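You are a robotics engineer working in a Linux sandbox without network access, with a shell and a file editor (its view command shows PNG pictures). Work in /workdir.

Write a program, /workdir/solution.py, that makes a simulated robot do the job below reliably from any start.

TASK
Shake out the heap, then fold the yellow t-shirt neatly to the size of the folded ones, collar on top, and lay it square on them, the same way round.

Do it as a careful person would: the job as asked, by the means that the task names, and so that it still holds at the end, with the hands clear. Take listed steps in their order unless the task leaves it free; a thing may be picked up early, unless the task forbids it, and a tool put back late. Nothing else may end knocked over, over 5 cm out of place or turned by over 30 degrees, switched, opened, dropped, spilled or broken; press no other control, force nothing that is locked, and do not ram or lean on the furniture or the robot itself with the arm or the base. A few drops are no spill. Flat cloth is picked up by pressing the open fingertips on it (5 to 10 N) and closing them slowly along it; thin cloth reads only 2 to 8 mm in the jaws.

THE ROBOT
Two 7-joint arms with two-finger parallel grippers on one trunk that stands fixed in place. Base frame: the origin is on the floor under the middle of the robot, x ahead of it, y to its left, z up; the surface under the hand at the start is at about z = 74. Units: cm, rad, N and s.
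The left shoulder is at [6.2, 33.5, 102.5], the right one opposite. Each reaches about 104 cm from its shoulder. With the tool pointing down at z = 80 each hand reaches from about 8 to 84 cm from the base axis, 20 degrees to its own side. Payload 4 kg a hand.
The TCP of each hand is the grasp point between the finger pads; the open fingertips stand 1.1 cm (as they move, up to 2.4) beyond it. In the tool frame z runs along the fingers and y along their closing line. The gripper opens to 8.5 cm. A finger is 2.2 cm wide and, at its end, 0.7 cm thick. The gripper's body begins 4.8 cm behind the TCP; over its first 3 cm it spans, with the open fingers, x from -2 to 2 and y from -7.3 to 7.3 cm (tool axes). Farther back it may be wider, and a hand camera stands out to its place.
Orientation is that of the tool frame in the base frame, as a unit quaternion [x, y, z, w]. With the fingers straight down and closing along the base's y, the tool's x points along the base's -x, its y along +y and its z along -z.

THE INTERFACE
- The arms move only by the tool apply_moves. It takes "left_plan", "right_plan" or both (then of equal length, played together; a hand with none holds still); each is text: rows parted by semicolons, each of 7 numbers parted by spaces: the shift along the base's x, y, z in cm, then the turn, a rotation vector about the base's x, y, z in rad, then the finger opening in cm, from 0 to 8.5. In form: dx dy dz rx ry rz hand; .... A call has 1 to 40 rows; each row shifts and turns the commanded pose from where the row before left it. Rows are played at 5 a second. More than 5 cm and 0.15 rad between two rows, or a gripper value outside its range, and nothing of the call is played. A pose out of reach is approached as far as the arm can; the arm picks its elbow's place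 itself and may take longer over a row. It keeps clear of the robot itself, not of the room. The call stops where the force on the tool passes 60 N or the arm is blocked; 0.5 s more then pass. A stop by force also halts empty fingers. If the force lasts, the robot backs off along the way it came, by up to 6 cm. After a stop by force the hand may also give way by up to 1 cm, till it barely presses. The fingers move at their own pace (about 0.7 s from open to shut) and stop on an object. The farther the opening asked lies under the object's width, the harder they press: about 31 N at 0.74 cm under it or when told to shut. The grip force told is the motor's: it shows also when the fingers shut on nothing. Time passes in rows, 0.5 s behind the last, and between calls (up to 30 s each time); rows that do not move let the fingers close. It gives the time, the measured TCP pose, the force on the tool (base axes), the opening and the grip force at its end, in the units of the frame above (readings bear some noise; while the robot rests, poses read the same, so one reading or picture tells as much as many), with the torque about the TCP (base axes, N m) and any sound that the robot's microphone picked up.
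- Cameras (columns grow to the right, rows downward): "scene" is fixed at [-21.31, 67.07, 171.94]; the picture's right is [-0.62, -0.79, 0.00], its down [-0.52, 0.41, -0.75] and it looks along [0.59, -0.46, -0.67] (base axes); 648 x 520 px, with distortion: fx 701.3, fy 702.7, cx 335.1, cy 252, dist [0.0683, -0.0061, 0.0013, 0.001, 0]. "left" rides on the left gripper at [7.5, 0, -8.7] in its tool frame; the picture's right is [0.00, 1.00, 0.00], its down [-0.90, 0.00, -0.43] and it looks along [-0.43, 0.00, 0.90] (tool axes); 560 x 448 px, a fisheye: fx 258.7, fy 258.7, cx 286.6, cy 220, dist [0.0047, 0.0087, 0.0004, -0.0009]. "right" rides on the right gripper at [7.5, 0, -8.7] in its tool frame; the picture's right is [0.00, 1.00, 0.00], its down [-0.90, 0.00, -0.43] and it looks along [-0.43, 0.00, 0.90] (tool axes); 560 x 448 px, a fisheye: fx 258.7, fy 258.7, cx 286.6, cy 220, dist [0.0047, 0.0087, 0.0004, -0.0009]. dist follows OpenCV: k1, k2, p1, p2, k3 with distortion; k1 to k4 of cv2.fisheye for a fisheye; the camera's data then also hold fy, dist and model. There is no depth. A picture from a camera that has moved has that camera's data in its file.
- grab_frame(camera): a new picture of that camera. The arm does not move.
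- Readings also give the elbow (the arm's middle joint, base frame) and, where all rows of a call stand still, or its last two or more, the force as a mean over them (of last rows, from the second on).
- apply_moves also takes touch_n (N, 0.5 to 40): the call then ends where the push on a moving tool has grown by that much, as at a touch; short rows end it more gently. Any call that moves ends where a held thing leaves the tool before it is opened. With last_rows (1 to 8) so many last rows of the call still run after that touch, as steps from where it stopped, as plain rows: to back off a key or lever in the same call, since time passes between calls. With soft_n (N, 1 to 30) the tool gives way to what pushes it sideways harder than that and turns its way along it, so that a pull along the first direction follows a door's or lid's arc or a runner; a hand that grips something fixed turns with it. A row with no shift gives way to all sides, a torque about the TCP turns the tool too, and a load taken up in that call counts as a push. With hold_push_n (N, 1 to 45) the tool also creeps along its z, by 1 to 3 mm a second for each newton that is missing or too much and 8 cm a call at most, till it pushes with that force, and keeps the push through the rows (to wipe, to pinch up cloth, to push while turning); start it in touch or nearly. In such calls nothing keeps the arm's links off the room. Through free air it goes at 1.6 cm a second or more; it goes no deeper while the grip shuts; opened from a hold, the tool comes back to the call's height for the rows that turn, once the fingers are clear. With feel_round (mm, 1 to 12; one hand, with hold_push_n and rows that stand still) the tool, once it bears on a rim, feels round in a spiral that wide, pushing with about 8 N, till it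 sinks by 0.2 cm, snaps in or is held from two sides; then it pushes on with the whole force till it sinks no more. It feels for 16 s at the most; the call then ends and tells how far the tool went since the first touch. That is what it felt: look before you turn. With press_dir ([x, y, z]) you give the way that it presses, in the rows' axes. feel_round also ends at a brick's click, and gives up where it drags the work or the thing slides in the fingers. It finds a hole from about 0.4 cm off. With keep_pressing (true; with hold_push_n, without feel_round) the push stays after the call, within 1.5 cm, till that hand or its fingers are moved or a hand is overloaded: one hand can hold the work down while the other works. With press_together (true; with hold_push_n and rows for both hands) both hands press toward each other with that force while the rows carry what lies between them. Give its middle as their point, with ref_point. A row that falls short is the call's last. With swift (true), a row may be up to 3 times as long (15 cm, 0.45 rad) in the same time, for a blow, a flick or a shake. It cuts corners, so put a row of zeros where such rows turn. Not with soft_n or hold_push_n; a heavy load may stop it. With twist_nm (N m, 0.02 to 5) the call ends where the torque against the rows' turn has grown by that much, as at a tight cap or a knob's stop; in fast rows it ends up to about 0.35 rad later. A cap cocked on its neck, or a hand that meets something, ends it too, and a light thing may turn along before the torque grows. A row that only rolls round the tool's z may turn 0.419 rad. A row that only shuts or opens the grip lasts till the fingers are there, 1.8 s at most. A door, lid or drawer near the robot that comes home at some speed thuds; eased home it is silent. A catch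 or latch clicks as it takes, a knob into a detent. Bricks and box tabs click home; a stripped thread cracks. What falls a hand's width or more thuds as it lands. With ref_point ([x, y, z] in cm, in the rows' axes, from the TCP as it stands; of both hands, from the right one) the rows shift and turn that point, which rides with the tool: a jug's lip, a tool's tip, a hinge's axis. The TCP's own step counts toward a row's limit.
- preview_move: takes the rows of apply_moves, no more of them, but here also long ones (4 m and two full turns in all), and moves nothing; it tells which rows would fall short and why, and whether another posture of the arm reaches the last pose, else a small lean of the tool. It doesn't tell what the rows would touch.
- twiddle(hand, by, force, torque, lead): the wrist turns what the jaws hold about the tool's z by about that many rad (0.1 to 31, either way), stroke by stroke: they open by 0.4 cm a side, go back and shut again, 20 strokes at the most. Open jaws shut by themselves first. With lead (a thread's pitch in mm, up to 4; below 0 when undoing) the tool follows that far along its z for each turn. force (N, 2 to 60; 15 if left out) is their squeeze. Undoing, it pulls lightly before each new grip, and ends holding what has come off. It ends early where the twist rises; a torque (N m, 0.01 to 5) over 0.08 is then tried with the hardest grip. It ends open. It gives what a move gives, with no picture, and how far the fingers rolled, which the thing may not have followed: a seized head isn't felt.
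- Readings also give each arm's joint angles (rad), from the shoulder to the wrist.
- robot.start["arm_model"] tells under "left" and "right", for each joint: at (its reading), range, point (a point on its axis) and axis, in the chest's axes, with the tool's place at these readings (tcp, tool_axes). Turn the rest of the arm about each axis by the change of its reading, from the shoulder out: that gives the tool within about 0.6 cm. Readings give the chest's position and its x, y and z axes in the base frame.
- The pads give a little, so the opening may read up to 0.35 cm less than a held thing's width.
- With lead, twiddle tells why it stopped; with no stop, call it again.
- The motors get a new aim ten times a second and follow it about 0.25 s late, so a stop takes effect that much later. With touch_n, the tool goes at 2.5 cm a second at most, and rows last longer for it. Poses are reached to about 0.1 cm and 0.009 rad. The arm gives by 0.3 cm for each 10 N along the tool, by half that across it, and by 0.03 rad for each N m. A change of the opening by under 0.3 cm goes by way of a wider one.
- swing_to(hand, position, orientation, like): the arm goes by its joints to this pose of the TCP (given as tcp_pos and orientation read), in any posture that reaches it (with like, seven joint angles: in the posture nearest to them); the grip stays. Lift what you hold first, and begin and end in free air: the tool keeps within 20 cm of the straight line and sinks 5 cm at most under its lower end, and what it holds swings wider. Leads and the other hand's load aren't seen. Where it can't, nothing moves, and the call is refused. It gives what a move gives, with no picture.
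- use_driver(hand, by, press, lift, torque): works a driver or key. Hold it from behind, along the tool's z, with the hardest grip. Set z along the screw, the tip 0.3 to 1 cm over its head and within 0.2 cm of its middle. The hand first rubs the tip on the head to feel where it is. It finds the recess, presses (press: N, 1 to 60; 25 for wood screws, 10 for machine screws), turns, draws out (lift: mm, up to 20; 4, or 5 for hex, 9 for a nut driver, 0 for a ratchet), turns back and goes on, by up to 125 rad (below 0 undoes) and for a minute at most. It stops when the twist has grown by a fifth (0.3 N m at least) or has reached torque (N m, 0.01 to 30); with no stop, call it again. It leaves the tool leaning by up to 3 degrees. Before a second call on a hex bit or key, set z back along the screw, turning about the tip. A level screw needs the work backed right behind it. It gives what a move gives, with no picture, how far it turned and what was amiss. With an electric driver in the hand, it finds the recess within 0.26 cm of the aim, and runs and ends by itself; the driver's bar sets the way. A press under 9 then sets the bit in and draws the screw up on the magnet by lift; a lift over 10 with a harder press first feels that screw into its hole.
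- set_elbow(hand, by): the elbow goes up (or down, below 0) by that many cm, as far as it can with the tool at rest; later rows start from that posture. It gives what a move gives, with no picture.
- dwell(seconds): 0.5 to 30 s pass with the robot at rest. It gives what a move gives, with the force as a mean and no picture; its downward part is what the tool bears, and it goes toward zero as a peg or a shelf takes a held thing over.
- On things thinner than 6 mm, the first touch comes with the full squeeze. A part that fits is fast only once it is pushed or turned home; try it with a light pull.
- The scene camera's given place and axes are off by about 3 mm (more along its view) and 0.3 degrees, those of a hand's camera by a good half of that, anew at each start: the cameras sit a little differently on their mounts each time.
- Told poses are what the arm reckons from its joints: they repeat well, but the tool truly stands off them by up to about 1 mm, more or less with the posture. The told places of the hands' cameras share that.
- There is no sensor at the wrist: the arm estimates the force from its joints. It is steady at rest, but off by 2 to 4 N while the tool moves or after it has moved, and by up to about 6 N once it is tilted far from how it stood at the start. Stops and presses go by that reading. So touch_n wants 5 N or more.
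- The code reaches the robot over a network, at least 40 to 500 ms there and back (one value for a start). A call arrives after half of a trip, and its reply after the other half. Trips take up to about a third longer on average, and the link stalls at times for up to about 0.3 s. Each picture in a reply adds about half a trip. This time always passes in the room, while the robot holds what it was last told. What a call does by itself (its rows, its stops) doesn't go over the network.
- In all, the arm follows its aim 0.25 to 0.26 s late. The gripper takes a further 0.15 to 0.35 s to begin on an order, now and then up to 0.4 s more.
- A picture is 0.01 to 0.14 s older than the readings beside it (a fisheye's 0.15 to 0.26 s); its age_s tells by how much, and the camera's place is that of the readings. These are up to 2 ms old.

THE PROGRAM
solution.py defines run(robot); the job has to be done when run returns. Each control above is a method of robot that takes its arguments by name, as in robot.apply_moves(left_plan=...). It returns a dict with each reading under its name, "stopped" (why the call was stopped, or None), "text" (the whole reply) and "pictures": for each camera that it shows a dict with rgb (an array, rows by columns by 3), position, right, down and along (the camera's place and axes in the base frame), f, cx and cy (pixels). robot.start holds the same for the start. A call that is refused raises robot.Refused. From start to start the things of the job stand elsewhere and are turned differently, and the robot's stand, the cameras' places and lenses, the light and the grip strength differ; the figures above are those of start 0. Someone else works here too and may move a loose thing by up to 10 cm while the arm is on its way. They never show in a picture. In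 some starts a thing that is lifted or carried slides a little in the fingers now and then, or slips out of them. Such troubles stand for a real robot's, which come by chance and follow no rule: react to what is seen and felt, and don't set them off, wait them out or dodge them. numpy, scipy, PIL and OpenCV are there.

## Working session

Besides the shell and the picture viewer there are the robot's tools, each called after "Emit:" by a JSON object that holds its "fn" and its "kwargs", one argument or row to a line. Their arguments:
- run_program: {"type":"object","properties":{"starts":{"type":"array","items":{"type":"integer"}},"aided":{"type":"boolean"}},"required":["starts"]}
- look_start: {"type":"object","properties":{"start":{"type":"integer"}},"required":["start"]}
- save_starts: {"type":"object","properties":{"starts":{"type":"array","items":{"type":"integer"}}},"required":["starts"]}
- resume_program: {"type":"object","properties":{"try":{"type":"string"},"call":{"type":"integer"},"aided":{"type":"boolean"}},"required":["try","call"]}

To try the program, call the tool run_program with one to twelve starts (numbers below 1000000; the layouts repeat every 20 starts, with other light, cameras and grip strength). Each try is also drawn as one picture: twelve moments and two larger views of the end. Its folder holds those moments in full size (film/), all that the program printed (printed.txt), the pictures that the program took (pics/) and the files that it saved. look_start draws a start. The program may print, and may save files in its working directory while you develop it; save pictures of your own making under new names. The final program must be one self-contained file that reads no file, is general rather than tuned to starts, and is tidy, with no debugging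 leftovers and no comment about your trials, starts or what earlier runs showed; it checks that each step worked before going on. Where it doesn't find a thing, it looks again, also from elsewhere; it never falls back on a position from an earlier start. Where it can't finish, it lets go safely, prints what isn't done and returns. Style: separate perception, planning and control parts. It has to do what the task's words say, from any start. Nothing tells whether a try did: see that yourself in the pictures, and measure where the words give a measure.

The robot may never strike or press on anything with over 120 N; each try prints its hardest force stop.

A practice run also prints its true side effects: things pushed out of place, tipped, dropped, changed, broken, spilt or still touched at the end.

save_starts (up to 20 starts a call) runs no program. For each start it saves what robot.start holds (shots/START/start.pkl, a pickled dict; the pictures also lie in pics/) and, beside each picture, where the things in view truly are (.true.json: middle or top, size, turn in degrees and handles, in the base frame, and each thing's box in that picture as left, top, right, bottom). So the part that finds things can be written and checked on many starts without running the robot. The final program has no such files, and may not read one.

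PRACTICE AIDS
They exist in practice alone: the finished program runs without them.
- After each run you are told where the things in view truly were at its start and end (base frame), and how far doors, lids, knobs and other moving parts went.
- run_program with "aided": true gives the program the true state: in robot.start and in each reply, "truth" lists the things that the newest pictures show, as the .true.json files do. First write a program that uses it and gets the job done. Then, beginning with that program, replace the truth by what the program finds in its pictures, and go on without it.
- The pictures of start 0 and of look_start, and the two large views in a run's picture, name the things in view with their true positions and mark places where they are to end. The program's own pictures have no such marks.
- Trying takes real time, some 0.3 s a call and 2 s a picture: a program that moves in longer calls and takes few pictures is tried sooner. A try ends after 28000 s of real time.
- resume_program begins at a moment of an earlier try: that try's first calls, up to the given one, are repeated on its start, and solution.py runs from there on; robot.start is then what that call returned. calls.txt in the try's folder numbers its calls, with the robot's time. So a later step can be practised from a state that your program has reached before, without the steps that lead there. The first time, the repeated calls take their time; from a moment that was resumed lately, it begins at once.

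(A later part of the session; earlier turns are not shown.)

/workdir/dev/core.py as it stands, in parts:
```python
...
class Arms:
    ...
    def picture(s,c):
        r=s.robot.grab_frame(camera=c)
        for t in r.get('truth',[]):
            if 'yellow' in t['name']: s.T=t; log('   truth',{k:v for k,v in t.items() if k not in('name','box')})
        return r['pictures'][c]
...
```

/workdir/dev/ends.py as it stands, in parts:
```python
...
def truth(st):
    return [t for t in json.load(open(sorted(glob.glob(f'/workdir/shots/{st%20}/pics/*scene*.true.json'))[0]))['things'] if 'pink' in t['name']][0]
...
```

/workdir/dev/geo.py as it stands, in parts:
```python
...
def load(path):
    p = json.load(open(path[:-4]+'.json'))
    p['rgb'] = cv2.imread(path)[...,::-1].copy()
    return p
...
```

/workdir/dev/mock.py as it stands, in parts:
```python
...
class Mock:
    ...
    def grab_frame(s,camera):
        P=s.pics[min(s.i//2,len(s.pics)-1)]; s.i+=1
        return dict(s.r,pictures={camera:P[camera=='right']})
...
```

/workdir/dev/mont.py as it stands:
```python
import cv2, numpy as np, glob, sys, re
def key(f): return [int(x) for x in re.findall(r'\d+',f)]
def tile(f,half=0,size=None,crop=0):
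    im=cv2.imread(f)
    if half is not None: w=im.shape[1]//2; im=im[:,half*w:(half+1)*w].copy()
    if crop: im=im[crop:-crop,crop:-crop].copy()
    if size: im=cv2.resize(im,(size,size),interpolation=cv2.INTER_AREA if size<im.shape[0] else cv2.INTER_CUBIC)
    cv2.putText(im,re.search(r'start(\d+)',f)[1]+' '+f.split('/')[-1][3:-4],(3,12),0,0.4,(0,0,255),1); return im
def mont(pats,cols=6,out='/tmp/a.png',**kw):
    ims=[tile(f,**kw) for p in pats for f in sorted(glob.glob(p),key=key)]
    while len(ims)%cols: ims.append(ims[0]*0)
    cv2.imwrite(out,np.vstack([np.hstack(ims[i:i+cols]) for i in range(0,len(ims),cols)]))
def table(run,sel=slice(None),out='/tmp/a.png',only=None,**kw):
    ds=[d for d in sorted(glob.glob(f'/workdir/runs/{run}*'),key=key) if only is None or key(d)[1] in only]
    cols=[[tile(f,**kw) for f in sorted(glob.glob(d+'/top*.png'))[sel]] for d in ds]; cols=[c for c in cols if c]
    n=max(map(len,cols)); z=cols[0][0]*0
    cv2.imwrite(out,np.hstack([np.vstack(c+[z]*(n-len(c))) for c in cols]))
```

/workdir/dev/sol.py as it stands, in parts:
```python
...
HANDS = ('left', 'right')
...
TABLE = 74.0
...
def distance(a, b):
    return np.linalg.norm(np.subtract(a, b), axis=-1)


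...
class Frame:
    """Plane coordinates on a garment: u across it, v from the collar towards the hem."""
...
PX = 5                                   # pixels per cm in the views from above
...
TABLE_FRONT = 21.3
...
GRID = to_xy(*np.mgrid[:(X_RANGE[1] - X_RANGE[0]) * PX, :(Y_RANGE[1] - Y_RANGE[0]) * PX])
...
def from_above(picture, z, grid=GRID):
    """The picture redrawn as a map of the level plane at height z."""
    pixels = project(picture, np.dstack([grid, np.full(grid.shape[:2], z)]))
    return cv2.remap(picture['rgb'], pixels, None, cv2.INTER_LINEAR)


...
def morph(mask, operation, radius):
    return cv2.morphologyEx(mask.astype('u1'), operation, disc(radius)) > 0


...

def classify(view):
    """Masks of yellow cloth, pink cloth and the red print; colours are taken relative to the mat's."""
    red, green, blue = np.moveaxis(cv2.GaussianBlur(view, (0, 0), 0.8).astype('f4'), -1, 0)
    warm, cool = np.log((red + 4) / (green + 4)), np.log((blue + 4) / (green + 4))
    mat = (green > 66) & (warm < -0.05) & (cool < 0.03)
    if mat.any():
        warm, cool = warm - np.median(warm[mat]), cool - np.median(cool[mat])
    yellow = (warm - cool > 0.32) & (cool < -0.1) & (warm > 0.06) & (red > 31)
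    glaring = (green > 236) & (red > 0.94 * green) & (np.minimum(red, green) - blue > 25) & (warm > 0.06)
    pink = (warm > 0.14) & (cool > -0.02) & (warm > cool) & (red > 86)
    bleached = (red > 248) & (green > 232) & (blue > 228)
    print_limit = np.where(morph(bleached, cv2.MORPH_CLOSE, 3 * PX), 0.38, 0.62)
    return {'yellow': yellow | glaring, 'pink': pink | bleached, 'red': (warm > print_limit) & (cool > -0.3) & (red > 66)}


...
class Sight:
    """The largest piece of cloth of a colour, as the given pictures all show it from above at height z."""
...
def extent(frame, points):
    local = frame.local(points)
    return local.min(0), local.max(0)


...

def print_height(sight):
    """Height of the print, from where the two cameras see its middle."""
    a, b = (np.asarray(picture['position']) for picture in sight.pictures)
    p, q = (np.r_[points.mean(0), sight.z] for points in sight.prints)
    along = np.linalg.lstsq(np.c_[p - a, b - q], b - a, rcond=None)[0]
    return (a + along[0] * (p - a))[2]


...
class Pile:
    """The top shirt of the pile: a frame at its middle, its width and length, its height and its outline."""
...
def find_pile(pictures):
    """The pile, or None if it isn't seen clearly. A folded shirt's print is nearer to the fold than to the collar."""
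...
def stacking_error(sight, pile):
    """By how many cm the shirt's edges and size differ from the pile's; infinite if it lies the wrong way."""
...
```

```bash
    if not 200 < sight.area < 500 or min(sight.print_areas) < max(3, 0.5 * max(sight.print_areas)):
        return None
    top = print_height(sight)
    if not TABLE + 1 < top < TABLE + 10:
        return None
    sight = Sight(pictures, top - 1, 'pink')
    frame, size = find_box(sight.outline, bearing(np.vstack(sight.prints).mean(0) - sight.points.mean(0)), 40)
    low, high = extent(frame, sight.outline)
    if (high - low - size).max() > 3.5:
        return None
    return Pile(Frame(frame.world((low + high) / 2), frame.angle), high - low, top, sight.outline)


def stacking_error(sight, pile):
    """By how many cm the shirt's edges and size differ from the pile's; infinite if it lies the wrong way."""
    if sight.area < 150 or max(sight.print_areas) < 3 or pile.frame.local(np.vstack(sight.prints).mean(0))[1] < 0:
        return math.inf
    low, high = extent(pile.frame, sight.outline)
    corners = pile.frame.world(rectangle(-1, 1, -0.7, 1) * pile.size / 2)
    hollow = distance(corners[:, None], sight.points).min(1).max() - 1.5
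    return max(*abs(low + pile.size / 2), *abs(high - pile.size / 2), *abs(high - low - pile.size), hollow)


@dataclass
class Corner:
    point: np.ndarray
    outward: np.ndarray
    bluntness: float                     # share of a disc around it that is cloth


def corner_at(sight, point, bluntness=0.0):
    return Corner(point, unit(point - sight.points[distance(sight.points, point) < 4].mean(0)), bluntness)


def find_corners(sight):
    """Where the outline juts out, sharpest first."""
    kernel = disc(4 * PX).astype('f4')
    cover = sample(cv2.filter2D(sight.mask.astype('f4'), -1, kernel / kernel.sum()), sight.outline)
    corners = []
    for i in np.argsort(cover):
        point = sight.outline[i]
        if (cover[i] < 0.46 or not corners) and point[0] > TABLE_FRONT + 2.5 \
                and all(distance(point, other.point) > 6 for other in corners):
            corners.append(corner_at(sight, point, cover[i]))
    return corners


# ----------------------------------------------------------- planning: poses

def finger_reach(opening):
    """How far the fingertips stand beyond the TCP; they swing out as they close."""
    return math.sqrt(5.715 ** 2 - (opening / 2 - 0.5) ** 2) - 3.21


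TIP = finger_reach(0)
UPPER_ARM, FOREARM, HAND_LENGTH = 42.1, 31.4, 33.4
SHOULDER = {hand: np.array([6.2, 33.3 * SIDE[hand], 102.5]) for hand in HANDS}

# Balls that fill a hand: place in the tool's axes from the fingertips, and radius.
HAND_BALLS = np.array([(0, 0, -2, 1.5), (0, 3, -7.5, 3), (0, -3, -7.5, 3), (0, 0, -13, 4.5), (0, 0, -20, 4.5),
                       (0, 0, -27, 4.5), (7.5, 0, -11, 3), (6, 0, -19, 3.5)])


@dataclass
class Pose:
    """Place of the shut fingertips, the hand's turn about the vertical, and the way the fingers lean."""
    tip: np.ndarray
    yaw: float
    lean: np.ndarray = (0.0, 0.0)

    def __post_init__(self):
        self.tip, self.lean = np.array(self.tip, float), np.array(self.lean, float)

    def axes(self):
        tilt = cv2.Rodrigues(np.radians([self.lean[1], -self.lean[0], 0.0]))[0]
        c, s = heading(self.yaw)
        return tilt @ np.array([[-c, -s, 0], [-s, c, 0], [0, 0, -1]])

    def tcp(self):
        return self.tip - TIP * self.axes()[:, 2]

    def shifted(self, xy=(0, 0), z=0.0):
        return replace(self, tip=self.tip + [*xy, z])

    def towards(self, other, share):
        return Pose(self.tip + share * (other.tip - self.tip), self.yaw + share * (other.yaw - self.yaw),
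                    self.lean + share * (other.lean - self.lean))


def middle_yaw(hand, xy):
    """The yaw at which the wrist can roll equally far both ways."""
    return bearing(np.asarray(xy)[:2] - SHOULDER[hand][:2]) - 180


def rest_pose(hand):
    return Pose([42, 5 + 44 * SIDE[hand], 112], -180)


def arm_shape(hand, pose):
    """Balls (x, y, z, radius) along an arm with its elbow up, and how far it is beyond its limits."""
    axes, shoulder = pose.axes(), SHOULDER[hand]
    wrist = pose.tip - HAND_LENGTH * axes[:, 2]
    span = distance(wrist, shoulder)
    along = (wrist - shoulder) / span
    inner = min((UPPER_ARM ** 2 - FOREARM ** 2 + span ** 2) / (2 * span), UPPER_ARM)
    elbow = shoulder + inner * along + math.sqrt(UPPER_ARM ** 2 - inner ** 2) * unit([0, 0, 1] - along[2] * along)
    bend = math.degrees(math.acos(np.clip(unit(wrist - elbow) @ axes[:, 2], -1, 1)))
    links = np.c_[np.r_[np.linspace(shoulder, elbow, 7)[:-1], np.linspace(elbow, wrist, 6)], np.full(12, 7.0)]
    balls = np.c_[pose.tip + HAND_BALLS[:, :3] @ axes.T, HAND_BALLS[:, 3]]
    roll = abs(pose.yaw - middle_yaw(hand, wrist))
    excess = [span - 68, 30 - span, (bend - 102) / 3, (roll - 140) / 5, TABLE + 2 - (balls[1:, 2] - balls[1:, 3]).min()]
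    return np.vstack([balls, links]), np.maximum(excess, 0)


def strain(poses):
    """Terms that are zero while the poses are well within reach and the arms well apart."""
    balls, terms = map(list, zip(*(arm_shape(hand, pose) for hand, pose in poses.items())))
    if len(balls) == 2:
        a, b = balls
        gaps = distance(a[:, None, :3], b[:, :3]) - a[:, None, 3] - b[:, 3]
        terms.append([0.7 * np.linalg.norm(np.maximum(5 - gaps, 0))])
    return np.concatenate(terms)


def eased(poses, level=False):
    """The poses with the hands leant as little as reach and clearance ask for, and the strain left.

    With level, a hand only leans about its closing line, so that both fingertips touch down together.
    """
    ways = {hand: heading(pose.yaw)[None] if level else np.eye(2) for hand, pose in poses.items()}

    def leant(amounts):
        return {hand: replace(pose, lean=pose.lean + amount @ ways[hand])
                for (hand, pose), amount in zip(poses.items(), np.split(amounts, len(poses)))}

    if not strain(poses).any():
        return poses, 0.0
    fit = least_squares(lambda amounts: np.r_[strain(leant(amounts)), amounts / 18],
                        np.zeros(sum(map(len, ways.values()))), x_scale=10.0, ftol=1e-3, max_nfev=25)
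    return leant(fit.x), float(np.linalg.norm(fit.fun))


def ease_path(path):
    return [eased(poses)[0] for poses in path]


class Pair:
    """Both hands holding one edge of the cloth; the wrists turn along with the line between them."""

    def __init__(self, poses):
        left, right = (poses[hand].tip[:2] for hand in HANDS)
        self.poses, self.middle, self.span = poses, (left + right) / 2, distance(left, right)
        self.direction = nearest_angle(bearing(left - right), 90)

    def at(self, middle, z, direction):
        reach = self.span / 2 * heading(direction)
        return {hand: Pose([*np.add(middle, SIDE[hand] * reach), z], pose.yaw + direction - self.direction)
                for hand, pose in self.poses.items()}

    def hoist(self, over, z, direction):
        """A path that lifts the cloth clear of the table and turns it."""
        return [self.at(self.middle + way * (over - self.middle), TABLE + rise * (z - TABLE),
                        self.direction + turn * (direction - self.direction))
                for way, rise, turn in ((0.15, 0.36, 0), (0.4, 0.77, 0.1), (0.6, 0.98, 0.4), (0.8, 1, 0.7), (1, 1, 1))]


def arc_path(start, ends, rise, count=8):
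    """Half circles from the poses to the end points, flattened to a share of their height."""
    path = []
    for angle in np.linspace(0, math.pi, count + 1)[1:]:
        poses = {}
        for hand, pose in start.items():
            way = ends[hand] - pose.tip
            height = rise * np.linalg.norm(way[:2]) / 2 * math.sin(angle)
            poses[hand] = Pose(pose.tip + way * (1 - math.cos(angle)) / 2 + [0, 0, height], pose.yaw)
        path.append(poses)
    return path


# ---------------------------------------------------------- planning: grasps

@dataclass
class Grasp:
    """A pinch: the point between the open fingers, their closing line, and how the hand slides as they shut."""
    point: np.ndarray
    closing: np.ndarray
    opening: float = 3.0
    slide: float = -0.9


@dataclass
class Hold:
    """A grasp for one hand or for each, the poses for them, and how awkward those are."""
    grasps: dict
    poses: dict
    cost: float


MAX_COST = 4.0


def edge_grasp(point, outward, bite=2.2, opening=3.0):
    """One finger stands just outside an edge, the other bite cm inside it."""
    return Grasp(point + (opening / 2 - bite) * outward, outward, opening)


def corner_grasp(corner, turn=0, inset=1.6):
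    return Grasp(corner.point - inset * corner.outward, heading(bearing(corner.outward) + turn), 4.0, -1.0)


def plan_hold(grasps, direction=None):
    """The least strained way to take the grasps, with room to turn the line between them to a direction."""
    turn = 0.0
    if direction is not None:
        turn = direction - nearest_angle(bearing(grasps['left'].point - grasps['right'].point), 90)
    holds = []
    for flips in itertools.product((0, 180), repeat=len(grasps)):
        poses = {}
        for (hand, grasp), flip in zip(grasps.items(), flips):
            yaw = nearest_angle(bearing(grasp.closing) - 90 + flip, middle_yaw(hand, grasp.point) - turn / 2)
            poses[hand] = Pose([*grasp.point, TABLE], yaw)
        poses, cost = eased(poses, level=True)
        for hand, pose in poses.items():
            roll = pose.yaw - middle_yaw(hand, pose.tip)
            cost += (max(abs(roll), abs(roll + turn)) / 130) ** 4
        holds.append(Hold(grasps, poses, cost))
    return min(holds, key=lambda hold: hold.cost)


def two_corner_hold(first, second):
    holds = []
    for left, right in ((first, second), (second, first)):
        if unit(left.point - right.point)[1] > -0.25:
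            for turns in itertools.product((0, 90), repeat=2):
                hold = plan_hold({'left': corner_grasp(left, turns[0]), 'right': corner_grasp(right, turns[1])}, 95)
                holds.append(replace(hold, cost=hold.cost + 0.3 * np.count_nonzero(turns)))
    return min(holds, key=lambda hold: hold.cost)


def widest_hold(corners, drawn_out):
    """Two sharp corners far apart, or None. Of a shirt just drawn out, the corner that hung lowest is wanted."""
    def merit(pair):
        a, b = pair
        span, sharpness = distance(a.point, b.point), -60 * (a.bluntness + b.bluntness)
        return sharpness + (0.3 * span + 0.8 * max(a.point[0], b.point[0]) if drawn_out else span)

    pairs = [(a, b) for a, b in itertools.combinations(corners, 2) if distance(a.point, b.point) > 24]
    holds = (two_corner_hold(*pair) for pair in sorted(pairs, key=merit, reverse=True)[:4])
    return next((hold for hold in holds if hold.cost < MAX_COST), None)


def sleeve_hold(sight, shirt):
    edge = shirt.local(sight.outline)
    return two_corner_hold(*(corner_at(sight, sight.outline[np.argmax(edge @ [s, -0.5])]) for s in (1, -1)))


def edge_point(sight, frame, near, outward):
    """The outermost point of the outline on the line through a point, all in a frame's coordinates."""
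    edge = frame.local(sight.outline) - near
    aside = abs(edge @ [outward[1], -outward[0]])
    return near + np.multiply(outward, (edge @ outward)[aside < aside.min() + 0.8].max())


def hem_hold(sight, hem):
    edge = hem.local(sight.outline)
    grasps = {}
    for hand, s in SIDE.items():
        u, v = edge[np.argmax(edge @ [s, 1] - 3 * np.maximum(distance(edge, [s * BODY_HALF, 0]) - 4, 0))]
        grasps[hand] = edge_grasp(hem.world([u - s * 1.3, v]), hem.v)
    return plan_hold(grasps, 0)


def side_hold(sight, shirt):
    """The shoulder and the lower side seam that are farthest from the robot."""
    slope = unit([0.5, -0.87])
    shoulder = edge_point(sight, shirt, [10.5, 4], slope)
    seam = edge_point(sight, shirt, [BODY_HALF, OPT.get('seam', 33)], [1, 0])
    return plan_hold({'left': edge_grasp(shirt.world(shoulder), shirt.world(slope) - shirt.origin),
                      'right': edge_grasp(shirt.world(seam), shirt.u)})


def plan_side_fold(sight, shirt, side, width):
    """The hold and the end points that turn a sleeve and a side of the body in."""
    cloth = shirt.local(sight.points) * [side, 1]
    upper = cloth[cloth[:, 1] < 24]
    sleeve = upper[upper[:, 0] > upper[:, 0].max() - 3, 1].mean()
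    hem = np.percentile(cloth[cloth[:, 0] > 10, 1], 99.5) - 2
    grasps, ends = {}, {}
    for hand, v, line, z in (('left', sleeve, width / 2 - 0.2, 1.3), ('right', hem, width / 2 - 0.9, 1.0)):
        point = edge_point(sight, shirt, [0, v], [side, 0])
        grasps[hand] = edge_grasp(shirt.world(point), side * shirt.u)
        ends[hand] = np.r_[shirt.world([side * (2 * line + 2.3) - point[0], v]), TABLE + z]
    return plan_hold(grasps), ends


def plan_half_fold(sight, strip, length):
    """The hold and the end points that carry the hem up to the shoulders."""
    grasps, ends = {}, {}
    for hand, s in SIDE.items():
        u, v = edge_point(sight, strip, [s * 6.1, 0], [0, 1])
        grasps[hand] = edge_grasp(strip.world([u, v]), strip.v, 2.5, 3.5)
        ends[hand] = np.r_[strip.world([u, 2 * length - v + 3.5]), TABLE + 1.6]
    return plan_hold(grasps), ends


def bundle_hold(sight, bundle, turn):
    """Both ends of the fold, with the hands leant apart and the left one skewed against the turn to come."""
    grasps, poses = {}, {}
    for hand, skew, lean in (('left', np.clip(turn - 92, 0, 25), 14), ('right', 0, -20)):
        point = bundle.world(edge_point(sight, bundle, [SIDE[hand] * 6.6, 0], [0, 1]))
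        grasps[hand] = edge_grasp(point, heading(bundle.angle - skew), 3.2, 4.0)
        yaw = nearest_angle(bundle.angle - skew - 90, -190, 180)
        poses[hand] = Pose([*grasps[hand].point, TABLE], yaw, lean * heading(yaw))
    return Hold(grasps, poses, 0.0)


def stacking_paths(pair, bundle, pile, turn):
    """The way of the hanging bundle to beyond the pile, and the way that draws it over the pile, face up."""
    hang, half = bundle.size[1] - 1.5, pile.size[1] / 2
    middle, final = bundle.frame.world([0, bundle.size[1] / 2]), pair.direction + turn

    def over_pile(v, z):
        return pair.at(pile.frame.world([0, v]), pile.z + z, final)

    carry = [pair.at((pair.middle + middle) / 2, TABLE + 10, pair.direction),
             pair.at(middle, TABLE + hang + 4, pair.direction),
             pair.at((middle + pile.frame.world([0, -16])) / 2, pile.z + hang + 5, pair.direction + turn / 2),
             over_pile(-16, hang + 4)]
    lay = [over_pile(*place) for place in ((-15, hang - 2), (-5, hang - 7), (4, 6), (half - 3.5, 2.2), (half - 2.5, 1.3))]
    return carry, lay


# ------------------------------------------------------------------- control

class Setback(Exception):
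    """A step didn't work; the hands have to let go and look again."""


class Arms:
    UPRIGHT = [0.0, 0.4, 0.0, 1.4, 0.0, 1.4, 0.0]

    def __init__(self, robot):
        self.robot, self.reading = robot, robot.start
        self.grip = {hand: float(np.clip(self.reading[hand + '_opening'], 0, 8.5)) for hand in HANDS}

    def pose(self, hand):
        axes = Rotation.from_quat(self.reading[hand + '_orientation']).as_matrix()
        tip = self.reading[hand + '_tcp_pos'] + TIP * axes[:, 2]
        lean = unit(axes[:2, 2]) * math.degrees(math.acos(np.clip(-axes[2, 2], -1, 1)))
        yaw = -bearing(Pose(tip, 0, lean).axes().T @ axes[:, 0])
        roll = -SIDE[hand] * math.degrees(self.reading[hand + '_joint angles'][6])
        return Pose(tip, nearest_angle(yaw, middle_yaw(hand, tip) + roll), lean)

    def poses(self, hands=HANDS):
        return {hand: self.pose(hand) for hand in hands}

    def holds(self, hand):
        return self.grip[hand] == 0 and self.reading[hand + '_opening'] > 0.12

    def check_hold(self, hands=HANDS):
        if not all(map(self.holds, hands)):
            raise Setback('the cloth is not in the fingers')

    def play(self, rows, **options):
        plans = {hand + '_plan': '; '.join(' '.join(f'{value:.4f}' for value in row) for row in plan)
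                 for hand, plan in rows.items()}
        try:
            self.reading = self.robot.apply_moves(**plans, **options)
        except self.robot.Refused as refusal:
            raise Setback(f'a move was refused: {refusal}') from refusal
        self.grip.update({hand: plan[-1][6] for hand, plan in rows.items()})
        return self.reading['stopped']

    def follow(self, path, step=4.8, grip=None, **options):
        """Move through a list of {hand: pose} in rows of a given length; tells by how much the end is missed."""
        if step > 5:
            options['swift'] = True
        turn = 17 if step > 5 else 8
        chain = [self.poses(path[0])]
        for goal in path:
            start = chain[-1]
            count = max(max(distance(goal[h].tcp(), start[h].tcp()) / step,
                            math.hypot(goal[h].yaw - start[h].yaw, *(goal[h].lean - start[h].lean)) / turn) for h in goal)
            count = max(1, math.ceil(count))
            chain += [{h: start[h].towards(goal[h], (i + 1) / count) for h in goal} for i in range(count)]
        rows = {hand: [[*(b[hand].tcp() - a[hand].tcp()),
                        *Rotation.from_matrix(b[hand].axes() @ a[hand].axes().T).as_rotvec(),
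                        self.grip[hand] if grip is None else grip] for a, b in zip(chain, chain[1:])]
                for hand in path[0]}
        for first in range(0, len(chain) - 1, 40):
            if self.play({hand: plan[first:first + 40] for hand, plan in rows.items()}, **options):
                break
        return max(distance(self.pose(hand).tip, goal.tip) for hand, goal in path[-1].items())

    def move(self, path, tolerance=1.5, **options):
        miss = self.follow(path, **options)
        if miss > tolerance:
            raise Setback(f'the arms stopped {miss:.0f} cm short')

    def carry(self, path, tolerance=4.0, **options):
        """Move with the cloth in the fingers."""
        self.move(ease_path(path), tolerance, **options)
        self.check_hold(path[0])

    def pinch(self, hold, push=7, feel_down=False):
        """Press the open fingertips on the cloth and shut them along it."""
        opening = max(grasp.opening for grasp in hold.grasps.values())

        def above(height):
            return {hand: pose.shifted(z=height + finger_reach(opening) - TIP
                                       + 1.1 * math.sin(math.radians(np.linalg.norm(pose.lean))))
                    for hand, pose in hold.poses.items()}

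        self.move([above(13)], step=11, grip=opening)
        if feel_down:
            self.follow([above(0.15)], step=1.0, touch_n=7)
        else:
            self.move([above(1.5), above(0.15)], step=3.9)
        self.play({hand: [[0] * 6 + [opening]] * 4 for hand in hold.grasps}, hold_push_n=push)
        widths, rows = np.linspace(opening, 0, 4), {}
        for hand, grasp in hold.grasps.items():
            sink = np.clip((push - self.reading[hand + '_force'][2]) * 0.03, -0.2, 0.2)
            rows[hand] = [[*(grasp.slide / 3 * grasp.closing), finger_reach(b) - finger_reach(a) - sink * (a == opening),
                           0, 0, 0, b] for a, b in zip(widths, widths[1:])] + [[0] * 7]
        self.play(rows)
        for _ in range(2):
            self.tighten([hand for hand in hold.grasps if self.reading[hand + '_finger_force'] < 18])
        self.check_hold(hold.grasps)

    def tighten(self, hands):
        """Fingers that came to rest on soft cloth without squeezing it bite again."""
        if hands:
            self.play({hand: [[0] * 6 + [max(self.reading[hand + '_opening'] + 0.1, 0.45)], [0] * 7, [0] * 7]
                       for hand in hands})

    def let_go(self, hands=HANDS, away=(0, 0), opening=3.0):
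        self.play({hand: [[0, 0, 0.2, 0, 0, 0, opening]] + [[0, 0, 0, 0, 0, 0, opening]] * 2 for hand in hands})
        poses = self.poses(hands)
        self.follow([{hand: pose.shifted(away, 0.8) for hand, pose in poses.items()},
                     {hand: pose.shifted(away, np.clip(100 - pose.tip[2], 0.8, 11)) for hand, pose in poses.items()}])

    def shake(self, hands, stroke, times):
        down, up = [0, 0, -stroke, 0, 0, 0, 0], [0, 0, stroke, 0, 0, 0, 0]
        self.play({hand: [down, up, [0] * 7] * times for hand in hands}, swift=True)
        self.check_hold(hands)

    def unwind(self, hand):
        """Bring an arm whose joints have wound round back into its plain posture."""
        joints = self.reading[hand + '_joint angles']
        if joints[1] < 0 or max(abs(joints[0]), abs(joints[2]), abs(joints[4])) > 1.9:
            pose = rest_pose(hand)
            try:
                self.reading = self.robot.swing_to(hand=hand, position=pose.tcp().tolist(), like=self.UPRIGHT,
                                                   orientation=Rotation.from_matrix(pose.axes()).as_quat().tolist())
            except self.robot.Refused:
                return

    def pictures(self, centre, height):
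        """Hold both hands over a place and take a picture with each."""
        poses = eased({hand: Pose([centre[0] + 2, centre[1] + 14 * SIDE[hand], TABLE + height], -180) for hand in HANDS})[0]
        for _ in range(2):
            for hand in HANDS:
                self.unwind(hand)
            halfway = eased({hand: self.pose(hand).towards(poses[hand], 0.5) for hand in HANDS})[0]
            if self.follow([halfway, poses], step=11, grip=8.5) < 3:
                break
        return [self.robot.grab_frame(camera=hand)['pictures'][hand] for hand in HANDS]


# ----------------------------------------------------------------------- job

class Job:
    WORK_X = 47.0                        # the flat shirt lies along this line, its hem towards the pile
    SHIRT_LOOKOUTS = ((46, 16), (46, -18), (50, 38), (60, 10))
    PILE_LOOKOUTS = ((44, -22), (50, -28), (40, -14), (48, 0), (48, 28))
    SPREAD_STEPS = 24

    def __init__(self, robot):
        self.arms, self.pile = Arms(robot), None

    @property
    def border(self):
        """The least y to which cloth and fingers may go on the table without touching the pile."""
        return float(np.clip(self.pile.outline[:, 1].max() + 3.5, -5, 8))

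    def near_pile(self, point):
        return cv2.pointPolygonTest(self.pile.outline.astype('f4'), tuple(map(float, point)), True) > -3.5

    def locate_pile(self):
        last_seen = [self.pile.frame.origin + [0, 4]] if self.pile else []
        for centre in (*last_seen, *self.PILE_LOOKOUTS):
            pile = find_pile(self.arms.pictures(centre, 36))
            note('pile', pile and (pile.frame, pile.size, pile.z))  # DEV
            if pile:
                self.pile = pile
                return
        raise Setback('the pile is not in sight')

    def look(self, centre, height, z):
        """A sight of the shirt; it also shows whether the pile still stands where it did."""
        pictures = self.arms.pictures(centre, height)
        pink = Sight(pictures[1:], self.pile.z - 1, 'pink')
        if 0.75 < pink.area / self.pile.size.prod() < 1.1:
            self.pile.outline = pink.outline
        return Sight(pictures, z)

    def locate_shirt(self):
        for centre in self.SHIRT_LOOKOUTS:
            sight = self.look(centre, 44, TABLE + 0.4)
            if sight.area > 60 and distance(sight.points.mean(0), centre) > 18:
                sight = self.look(np.clip(sight.points.mean(0), (42, -24), (58, 36)), 44, TABLE + 0.4)
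            if sight.area > 60:
                return sight
        raise Setback('the shirt is not in sight')

    def hang_by_one(self, corner):
        """Lift the shirt by one corner, shake it and draw it out along the table."""
        on_pile = self.near_pile(corner.point)
        hand, other = HANDS if corner.point[1] > 8 else HANDS[::-1]
        self.arms.follow([{other: rest_pose(other)}], step=11)
        self.arms.pinch(plan_hold({hand: corner_grasp(corner, inset=4.0 if on_pile else 1.6)}), feel_down=on_pile)
        yaw = self.arms.pose(hand).yaw
        self.arms.carry([{hand: Pose([*corner.point, 104], yaw)}, {hand: Pose([44, 15, 128], yaw)}])
        self.arms.shake([hand], 13, 3)
        near, far = np.array([46, self.border + 3]), np.array([44, self.border + 43])
        start, end = (near, far + [0, 5]) if hand == 'left' else (far - [0, 3], near)
        self.arms.carry([{hand: Pose([*xy, z], yaw)} for xy, z in ((start, 122), ((start + end) / 2, 96), (end, 76))])
        self.arms.let_go([hand], opening=4)

    def hang_by_two(self, hold):
        """Lift the shirt by two corners, stretch and shake it, and draw it out towards the robot."""
        self.arms.pinch(hold)
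        pair, y = Pair(self.arms.poses()), self.border + 22.5
        pair.span = min(pair.span - 1, 42)
        self.arms.carry(pair.hoist([48, y], 119, 95))
        stretch = (47 - pair.span) / 2 * heading(95)
        self.arms.follow([{hand: pose.shifted(SIDE[hand] * stretch) for hand, pose in self.arms.poses().items()}],
                         step=1.0, touch_n=5)
        pair.span = Pair(self.arms.poses()).span - 2.5
        note('span', pair.span + 2.5)  # DEV
        self.arms.carry([pair.at([48, y], 119, 95)])
        self.arms.shake(HANDS, 12, 3)
        self.arms.carry([pair.at([x, y], z, 92) for x, z in ((68, 115), (67, 104), (42, 82), (29.5, 76))])
        self.arms.let_go(opening=4)

    def lay_by_hem(self, hold):
        """Lift the shirt by the corners of its hem and lay it out, with the same face up as before."""
        self.arms.pinch(hold)
        pair, hem_y = Pair(self.arms.poses()), max(-1, self.border + 1)
        self.arms.carry(pair.hoist([self.WORK_X, hem_y + 34], 118, 0))
        self.arms.shake(HANDS, 6, 1)
        self.arms.carry([pair.at([self.WORK_X, hem_y + y], z, 0)
                         for y, z in ((39, 114), (26, 100), (13, 86), (5, 78.5), (0, 75))], tolerance=2)
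        self.arms.let_go(away=(0, -1.5))

    def turn_over(self, hold):
        """Lift the flat shirt by its far side and lay it on its face."""
        self.arms.pinch(hold)
        pair = Pair(self.arms.poses())
        y, direction = pair.middle[1], 180 - pair.direction
        self.arms.carry(pair.hoist([52, y], 115, direction))
        self.arms.shake(HANDS, 6, 1)
        self.arms.carry([pair.at([x, y], z, direction) for x, z in ((69, 112), (68, 103), (46, 82), (35, 75.5))])
        self.arms.let_go(away=(-1.5, 0))

    def recover(self):
        """Lay down what the hands still hold, clear of the pile, and let go."""
        holding = [hand for hand in HANDS if self.arms.holds(hand)]
        free = [hand for hand in HANDS if hand not in holding]
        if free:
            self.arms.let_go(free, opening=5)
        if not holding:
            return
        poses = self.arms.poses(holding)
        middle = np.mean([pose.tip for pose in poses.values()], 0)
        if middle[2] > TABLE + 3:
            for hand in free:
                self.arms.follow([{hand: rest_pose(hand)}])
            shift, top = [self.WORK_X, self.border + 22] - middle[:2], min(middle[2] + 15, 122)
            self.arms.follow(ease_path([{hand: replace(pose, lean=(0, 0)).shifted(xy, z - pose.tip[2])
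                                         for hand, pose in poses.items()}
                                        for xy, z in (((0, 0), top), (shift, top), (shift + [-6, 0], TABLE + 4))]))
        self.arms.let_go(holding, opening=5)

    def spread_once(self, sight, flat, history):
        """Do what brings the shirt nearer to lying flat on its face; tells which step that was."""
        corners = find_corners(sight)
        clear = [corner for corner in corners if not self.near_pile(corner.point)]
        hem, fit = find_hem(sight)
        note('hem', hem, round(fit, 2))  # DEV
        options = []
        if flat.overlap > 0.82 and flat.face_up and angle_between(flat.frame.angle, -90) < 20:
            options.append((self.turn_over, lambda: side_hold(sight, flat.frame)))
        if fit > 0.72 and sight.area > 620 and angle_between(hem.angle, -45) < 80 and history[-2:] != [self.lay_by_hem] * 2:
            options.append((self.lay_by_hem, lambda: hem_hold(sight, hem)))
        if flat.overlap > 0.8:
            options.append((self.hang_by_two, lambda: sleeve_hold(sight, flat.frame)))
        options.append((self.hang_by_two, lambda: widest_hold(clear, history[-1:] == [self.hang_by_two])))
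        if history[-2:] != [None] * 2:
            for step, plan in options:
                hold = plan()
                if hold and hold.cost < MAX_COST and not any(self.near_pile(g.point) for g in hold.grasps.values()):
                    note('step', step.__name__, round(hold.cost, 1))  # DEV
                    step(hold)
                    return step
        choices = clear or corners
        if not choices:
            raise Setback('no corner of the shirt is in reach')
        note('step', 'hang_by_one')  # DEV
        self.hang_by_one(choices[history[-3:].count(None) % len(choices)])
        return self.hang_by_one

    def spread(self):
        """Shake the shirt out until it lies flat on its face, the hem towards the pile."""
        history = []
        for _ in range(OPT.get('steps', self.SPREAD_STEPS)):
            sight = self.locate_shirt()
            flat = find_flat_shirt(sight)
            note('see', round(sight.area), flat)  # DEV
            if flat.flaw < 5 and not flat.face_up and angle_between(flat.frame.angle, -90) < 10:
                return sight, flat.frame
            try:
                history.append(self.spread_once(sight, flat, history))
            except Setback as setback:
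                note('setback', setback)  # DEV
                history.append(None)
                self.recover()
        raise Setback('the shirt would not lie flat')

    def fold_over(self, hold, ends, rise, away):
        self.arms.pinch(hold)
        self.arms.carry(arc_path(self.arms.poses(), ends, rise), tolerance=1.5)
        self.arms.let_go(away=1.5 * away)

    def check_parcel(self, frame, length, tolerance):
        """Look at the folded shirt; it has to be as wide as the pile, of a given length and free of loose ends."""
        sight = self.look(frame.world([0, length / 2]), 36, TABLE + 0.9)
        parcel = find_parcel(sight, frame.angle)
        note('parcel', parcel)  # DEV
        if (abs(parcel.size - [self.pile.size[0], length]) > tolerance).any() or parcel.jut > 1.6:
            raise Setback('a fold came out untidy')
        return sight, parcel

    def fold(self, sight, shirt):
        width, length = self.pile.size
        for side in (1, -1):
            self.fold_over(*plan_side_fold(sight, shirt, side, width), 0.8, -side * shirt.u)
        sight, strip = self.check_parcel(shirt, 38, (2.2, 3.0))
        self.fold_over(*plan_half_fold(sight, strip.frame, length - 0.6), 0.7, -strip.frame.v)
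        return self.check_parcel(strip.frame, length - 0.8, (2.0, 2.0))

    def stack(self, sight, bundle):
        """Lift the bundle by its fold and turn it over on to the pile."""
        turn = nearest_angle(self.pile.frame.angle - bundle.frame.angle - 180, 90)
        self.arms.pinch(bundle_hold(sight, bundle.frame, turn), push=9)
        carry, lay = stacking_paths(Pair(self.arms.poses()), bundle, self.pile, turn)
        self.arms.carry(carry, tolerance=3)
        self.arms.carry(lay, tolerance=1.5, step=3)
        self.arms.let_go(away=1.5 * self.pile.frame.v, opening=3.5)
        pictures = self.arms.pictures(self.pile.frame.origin + [0, 4], 36)
        error = stacking_error(Sight(pictures, self.pile.z + 1), self.pile)
        note('error', error)  # DEV
        if error > 2.2:
            raise Setback('the shirt does not lie square on the pile')

    def attempt(self):
        if not self.pile:
            self.locate_pile()
        sight, bundle = self.fold(*self.spread())
        self.locate_pile()
        self.stack(sight, bundle)


def run(robot):
    job = Job(robot)
    for _ in range(OPT.get('attempts', 5)):
        try:
            job.attempt()
            print('The shirt lies folded on the pile.')
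            return
        except Setback as setback:
            problem = setback
            note('SETBACK', setback)  # DEV
            job.recover()
    print(f'The shirt is not folded on the pile: {problem}.')
E
python3 - <<'E'
import re
s=open('/workdir/dev/harness.py').read()
s=s.replace("""    _init(s,pictures,z,*a,**k)
""","""    _init(s,pictures,z,*a,**k)
    if len(pictures)<2 or (a and a[0]=='pink' and z!=78): return
""")
s=s.replace("if f.function not in('play','follow','move','run','<module>','call')","if f.function not in('play','follow','move','run','<module>','call','carry','_run_code','spread','spread_once','attempt')")
s=s.replace("q{l[h+'_joint angles'][0]:.1f},{l[h+'_joint angles'][6]:.1f}","q{l[h+'_joint angles'][0]:.1f},{l[h+'_joint angles'][1]:.1f},{l[h+'_joint angles'][2]:.1f},{l[h+'_joint angles'][6]:.1f}")
open('/workdir/dev/harness.py','w').write(s)
E
cat > /tmp/q.py <<'E'
import sys,glob,pickle,re,time; sys.path.insert(0,'/workdir/dev')
from sol import *
from mont import key
np.set_printoptions(precision=1,suppress=True)
for f in sorted(glob.glob('/workdir/runs/007*/sight00.pkl'),key=key):
    p=find_pile(pickle.load(open(f,'rb'))[0]); print(key(f)[1],p and (p.frame.origin,round(p.frame.angle),p.size,round(float(p.z),1)))
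for f in sorted(glob.glob('/workdir/runs/00[67]*/sight*.pkl'),key=key):
    P,z=pickle.load(open(f,'rb'))
    if abs(z-74.4)>.01: continue
    s=Sight(P,z)
    if s.area<600: continue
    fl=find_flat_shirt(s); h,fit=find_hem(s)
    print('%d_%d_%d'%tuple(key(f)),round(s.area),'ov%.2f fl%.0f'%(fl.overlap,fl.flaw),'U' if fl.face_up else '-','h%.2f@%d'%(fit,h.angle),end=' | ')
E
python3 /tmp/q.py
```

```text
12 (array([ 44.3, -28.9]), 165, array([17.8, 19.4]), 78.4)
19 (array([ 45.9, -27.8]), -165, array([16.9, 19. ]), 78.8)
26 None
32 (array([ 44., -29.]), 165, array([18. , 19.4]), 77.2)
39 (array([ 45.8, -28. ]), -166, array([17.7, 19.6]), 78.0)
46 (array([ 41.1, -28.7]), 155, array([18.1, 19.9]), 76.8)
52 (array([ 44.2, -29. ]), 165, array([18. , 19.6]), 77.9)
59 (array([ 45.9, -28. ]), -166, array([18.1, 19.6]), 77.2)
66 (array([ 41.2, -28.6]), 155, array([18. , 19.6]), 77.7)
72 (array([ 44. , -29.3]), 165, array([18. , 19.7]), 77.8)
79 (array([ 45.6, -28.2]), -165, array([17.9, 19.8]), 77.2)
6_0_2 702 ov0.60 fl242 - h0.69@0 | 6_0_4 851 ov0.74 fl96 - h0.81@180 | 6_0_5 688 ov0.62 fl250 - h0.82@351 | 6_1_2 638 ov0.57 fl254 - h0.72@342 | 6_1_3 711 ov0.61 fl234 - h0.89@0 | 6_1_4 1054 ov0.91 fl1 U h0.94@267 | 6_1_5 934 ov0.82 fl33 - h0.78@279 | 6_1_6 683 ov0.61 fl268 - h0.75@180 | 6_2_2 681 ov0.58 fl275 - h0.80@180 | 6_2_3 760 ov0.65 fl177 - h1.00@3 | 6_2_4 1019 ov0.89 fl19 U h1.00@267 | 6_2_5 927 ov0.79 fl98 - h1.00@267 | 6_2_6 935 ov0.80 fl94 - h1.00@273 | 6_4_5 601 ov0.54 fl291 - h0.79@177 | 6_6_5 794 ov0.64 fl199 - h0.97@357 | 6_6_6 994 ov0.86 fl3 U h1.00@270 | 6_7_3 679 ov0.59 fl276 - h0.70@192 | 6_7_4 736 ov0.64 fl220 - h0.69@18 | 6_7_5 693 ov0.58 fl279 - h0.80@18 | 6_8_3 705 ov0.48 fl413 U h0.70@18 | 6_8_4 720 ov0.61 fl208 - h0.84@3 | 6_8_5 619 ov0.55 fl314 - h0.70@18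 | 6_8_6 681 ov0.60 fl259 - h0.91@9 | 6_9_2 772 ov0.66 fl163 - h0.82@9 | 6_9_3 700 ov0.60 fl259 - h0.75@183 | 6_9_4 721 ov0.62 fl217 - h0.84@9 | 6_12_3 918 ov0.81 fl63 - h1.00@183 | 6_12_4 911 ov0.80 fl81 - h0.97@267 | 6_12_5 935 ov0.82 fl74 - h0.99@267 | 6_12_6 923 ov0.79 fl107 - h0.95@270 | 6_13_2 729 ov0.62 fl224 - h1.00@9 | 6_13_3 1013 ov0.88 fl17 U h1.00@270 | 6_13_4 929 ov0.83 fl24 - h1.00@273 | 6_13_5 1016 ov0.86 fl23 - h1.00@273 | 6_13_6 982 ov0.87 fl29 - h1.00@270 | 6_16_2 825 ov0.68 fl138 - h0.95@9 | 6_16_3 1020 ov0.91 fl0 - h0.92@267 | 6_16_4 639 ov0.58 fl298 - h0.75@27 | 6_16_6 744 ov0.63 fl186 U h0.82@90 | 6_19_1 604 ov0.54 fl310 U h0.72@18 | 6_19_2 879 ov0.69 fl156 U h0.71@18 | 6_19_3 710 ov0.60 fl232 - h0.99@0 | 6_19_4 1121 ov0.97 fl0 - h1.00@267 | 7_19_2 696 ov0.61 fl247 - h0.87@9 | 7_19_3 1107 ov0.96 fl0 - h1.00@270 | 7_26_1 717 ov0.56 fl302 - h0.85@3 | 7_26_2 802 ov0.69 fl153 - h1.00@93 | 7_32_2 687 ov0.60 fl254 - h0.87@9 | 7_32_3 1075 ov0.91 fl0 - h1.00@267 | 7_59_2 704 ov0.61 fl230 - h0.92@9 | 7_59_3 826 ov0.69 fl123 - h1.00@93 | 7_66_2 718 ov0.59 fl255 - h0.86@3 | 7_66_3 1026 ov0.90 fl0 - h1.00@267 | 7_72_2 713 ov0.61 fl235 - h0.88@9 | 7_72_3 1088 ov0.95 fl0 - h0.97@267 | 7_79_2 694 ov0.60 fl249 - h0.84@3 | 7_79_3 1090 ov0.95 fl0 - h1.00@270 | 
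```

```bash
cd /workdir/dev; cat > /tmp/q.py <<'E'
import sys,glob,pickle,re,time; sys.path.insert(0,'/workdir/dev')
from sol import *
from mont import key
np.set_printoptions(precision=2,suppress=True)
ims=[]
def aligned(pictures,show=False):
    middle=np.mean([p['position'][:2] for p in pictures],0)
    lines=[]
    for p in pictures:
        view=from_above(p,TABLE); g=view[...,1].astype('f4')
        mat=morph((view[...,0]<0.95*g)&(view[...,2]<1.05*g)&(g>60),cv2.MORPH_ERODE,4)&(distance(GRID,middle)<32)&(GRID[...,0]>TABLE_FRONT+2)
        lines.append(np.clip(cv2.GaussianBlur(g,(0,0),.7)-cv2.GaussianBlur(g,(0,0),2),-4,4)*mat)
    r=7
    sc=cv2.matchTemplate(lines[0],lines[1][r:-r,r:-r],cv2.TM_CCORR)
    big=cv2.resize(sc,None,fx=5,fy=5,interpolation=cv2.INTER_CUBIC)
    col,row=cv2.minMaxLoc(big)[3]; shift=-(np.array([row,col])-(big.shape[0]-1)/2)/5/PX
    ims.append(cv2.resize(np.clip((big-big.min())/np.ptp(big)*255,0,255).astype('u1'),(90,90)))
    return [dict(p,position=np.add(p['position'],[*(-s*shift/2),0])) for p,s in zip(pictures,(1,-1))],shift
for f in sorted(glob.glob('/workdir/runs/007*/sight00.pkl'),key=key):
    P,sh=aligned(pickle.load(open(f,'rb'))[0]); s=Sight(P,78,'pink')
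    p=find_pile(P); print(key(f)[1],sh,s.area,s.print_areas,p and (p.frame.origin,round(p.frame.angle),p.size,round(float(p.z),1)))
cv2.imwrite('/tmp/a.png',np.hstack(ims))
E
python3 /tmp/q.py; python3 -c "
import ends
for s in (6,12,19): t=ends.truth(s); print(s,t['centre'],t['yaw'],t['size'] if 'size' in t else t)"
```

```text
12 [ 0.04 -0.48] 299.52 [19.12, 21.2] (array([ 44.14, -29.04]), 165, array([18.11, 19.83]), 77.5)
19 [0.08 0.08] 288.52 [17.8, 26.16] (array([ 45.97, -27.76]), -165, array([16.86, 19.02]), 78.8)
26 [ 0.32 -0.4 ] 291.24 [20.0, 9.76] None
32 [0.56 0.32] 288.88 [21.48, 19.8] (array([ 44.05, -28.87]), 165, array([17.84, 19.6 ]), 77.7)
39 [-0.04 -0.08] 292.2 [14.4, 14.76] (array([ 45.74, -27.99]), -166, array([17.72, 19.62]), 77.9)
46 [0.08 0.52] 292.08 [16.96, 26.8] (array([ 41.29, -28.48]), 155, array([17.8 , 19.53]), 77.6)
52 [0.08 0.04] 295.44 [19.96, 19.44] (array([ 44.21, -28.99]), 165, array([17.98, 19.62]), 77.9)
59 [0.56 0.48] 295.52 [22.16, 21.44] (array([ 46.02, -28.  ]), -165, array([17.76, 19.68]), 78.0)
66 [-0.16  0.12] 292.4 [20.24, 17.8] (array([ 41.32, -28.66]), 155, array([17.94, 19.57]), 77.8)
72 [0.12 0.08] 294.84 [19.76, 15.72] (array([ 44.11, -29.2 ]), 165, array([17.89, 19.62]), 77.9)
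79 [-0.24  0.56] 289.68 [18.36, 13.64] (array([ 45.79, -28.  ]), -165, array([17.74, 19.5 ]), 78.0)
6 [41.5, -28.7, 77.0] -116.0 [18.0, 19.9, 2.0]
12 [44.1, -29.1, 77.0] -105.0 [18.0, 19.9, 2.0]
19 [45.8, -28.0, 77.0] -75.0 [18.0, 19.9, 2.0]
```

View /tmp/a.png

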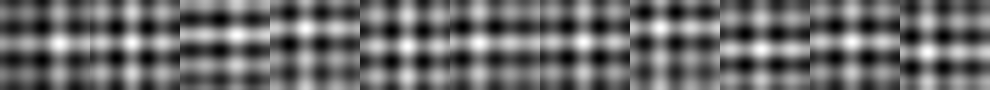

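```bash
cd /workdir/dev; python3 - <<'E'
s=open('sol.py').read()
a=s.index('def print_height'); b=s.index('@dataclass\nclass Pile')
s=s[:a]+'''def top_height(sight):
    """Height of the top of a sight's cloth, from how far apart the two cameras see its pattern."""
    a, b = (np.asarray(picture['position']) for picture in sight.pictures)
    inside = morph(sight.mask, cv2.MORPH_ERODE, PX)
    parallax = offset_between(sight.views, [inside] * 2, 3) @ (b - a)[:2] / distance(a[:2], b[:2]) ** 2
    return sight.z + ((a[2] + b[2]) / 2 - sight.z) * parallax / (1 + parallax)


'''+s[b:]
s=s.replace('''    if not 200 < sight.area < 500 or min(sight.print_areas) < max(3, 0.5 * max(sight.print_areas)):
        return None
    top = print_height(sight)
    if not TABLE + 1 < top < TABLE + 10:
        return None
    sight = Sight(pictures, top - 1, 'pink')
''','''    if not 200 < sight.area < 500:
        return None
    top = top_height(sight)
    sight = Sight(pictures, top - 1, 'pink')
    if top < TABLE + 1 or max(sight.print_areas) < 6:
        return None
''')
s=s.replace('''def classify(view):''','''def offset_between(views, regions, reach):
    """How far the fine detail of the first view lies off that of the second, up to a reach in cm."""
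    details = []
    for view, region in zip(views, regions):
        green = view[..., 1].astype('f4')
        details.append(np.tanh((cv2.GaussianBlur(green, (0, 0), 0.9) - cv2.GaussianBlur(green, (0, 0), 2.5)) / 5) * region)
    rim, fine = int(reach * PX), 5
    scores = cv2.matchTemplate(details[0], details[1][rim:-rim, rim:-rim], cv2.TM_CCORR)
    scores = cv2.resize(scores, None, fx=fine, fy=fine, interpolation=cv2.INTER_CUBIC)
    return ((len(scores) - 1) / 2 - np.array(cv2.minMaxLoc(scores)[3][::-1])) / (fine * PX)


def aligned(pictures):
    """A pair of pictures with the cameras' places corrected, so that the mat's grid lines agree in both."""
    views = [from_above(picture, TABLE) for picture in pictures]
    middle = np.mean([picture['position'][:2] for picture in pictures], 0)
    below = (distance(GRID, middle) < 36) & (GRID[..., 0] > TABLE_FRONT + 2)
    mats = [below & morph((view[..., 1] > 60) & (view[..., 0] < 0.95 * view[..., 1]) & (view[..., 2] > 0.7 * view[..., 1]),
                          cv2.MORPH_ERODE, PX) for view in views]
    half = np.r_[offset_between(views, mats, 1.2), 0] / 2
    return [dict(picture, position=picture['position'] - s * half) for picture, s in zip(pictures, (1, -1))]


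def classify(view):''')
s=s.replace("        return [self.robot.grab_frame(camera=hand)['pictures'][hand] for hand in HANDS]","        return aligned([self.robot.grab_frame(camera=hand)['pictures'][hand] for hand in HANDS])")
s=s.replace("fit > 0.72 and","fit > 0.78 and")
open('sol.py','w').write(s)
E
cat > /tmp/q.py <<'E'
import sys,glob,pickle,re,time; sys.path.insert(0,'/workdir/dev')
from sol import *
from mont import key
np.set_printoptions(precision=2,suppress=True)
for f in sorted(glob.glob('/workdir/runs/007*/sight00.pkl'),key=key):
    P0=pickle.load(open(f,'rb'))[0]; P=aligned(P0)
    p=find_pile(P); print(key(f)[1],2*(P0[0]['position']-P[0]['position'])[:2],p and (p.frame.origin,round(p.frame.angle),p.size,round(float(p.z),1)),end=' ')
    for g in sorted(glob.glob(f.replace('00.pkl','*.pkl')))[1:5]:
        P0=pickle.load(open(g,'rb'))[0]; P=aligned(P0); print((2*(P0[0]['position']-P[0]['position'])[:2]).round(1),end='')
    print()
for r in ('011','012','013'):
    P=aligned(pickle.load(open(sorted(glob.glob(f'/workdir/runs/{r}_start19/sight*.pkl'))[-1],'rb'))[0]); s=Sight(P,79)
    pile=Pile(Frame(np.array([45.8,-28]),195),np.array([17.8,19.6]),78,None); print(extent(pile.frame,s.outline),stacking_error(s,pile),top_height(s))
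E
python3 /tmp/q.py
```

```text
12 [ 0.04 -0.52] (array([ 44.15, -29.17]), 166, array([18.09, 19.72]), 77.8) [ 0.  -0.5][ 0.1 -0. ]
19 [0.08 0.08] (array([ 45.73, -27.73]), -165, array([17.74, 19.74]), 77.6) [0.1 0.1][0. 0.][0.1 0.1][-0.   0.2]
26 [ 0.32 -0.44] (array([ 41.41, -29.04]), 156, array([18.09, 19.63]), 77.6) [0.1 0. ][ 0.2 -0.1]
32 [0.56 0.32] (array([ 44.  , -28.87]), 165, array([17.84, 19.68]), 77.5) [0.6 0.3][0.5 0.3][0.5 0.4][0.5 0.5]
39 [-0.04 -0.08] (array([ 45.69, -27.92]), -166, array([17.81, 19.85]), 77.6) [-0.  -0.1][ 0.1 -0.1]
46 [0.04 0.52] (array([ 41.36, -28.49]), 154, array([17.66, 19.41]), 77.9) [0.  0.5][0.1 0.5]
52 [0.12 0.04] (array([ 44.17, -28.98]), 165, array([18.  , 19.81]), 77.6) [0.1 0. ][0.1 0. ]
59 [0.56 0.48] (array([ 45.93, -27.89]), -166, array([17.86, 19.86]), 77.7) [0.6 0.5][0.7 0.4][0.6 0.5][0.6 0.4]
66 [-0.16  0.12] (array([ 41.27, -28.6 ]), 155, array([18.  , 19.58]), 77.6) [-0.2  0.1][-0.3  0. ][-0.3  0. ][-0.3  0. ]
72 [0.12 0.08] (array([ 44.01, -29.18]), 165, array([18.05, 19.79]), 77.6) [0.1 0.1][0.  0.1][0.1 0.2][0.  0.3]
79 [-0.24  0.56] (array([ 45.67, -27.96]), -166, array([17.88, 19.72]), 77.6) [-0.2  0.6][-0.1  0.4][-0.5  0.7][-0.2  0.5]
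(array([-10.47, -10.35]), array([ 9.14, 11.24])) 1.9849746998546287 80.67751453604933
(array([-10.41, -10.93]), array([10.45, 10.4 ])) 3.0575607255722907 80.5625400863423
(array([-9.82, -9.17]), array([ 8.85, 11.61])) 1.8100567845669655 80.5631757235156
```

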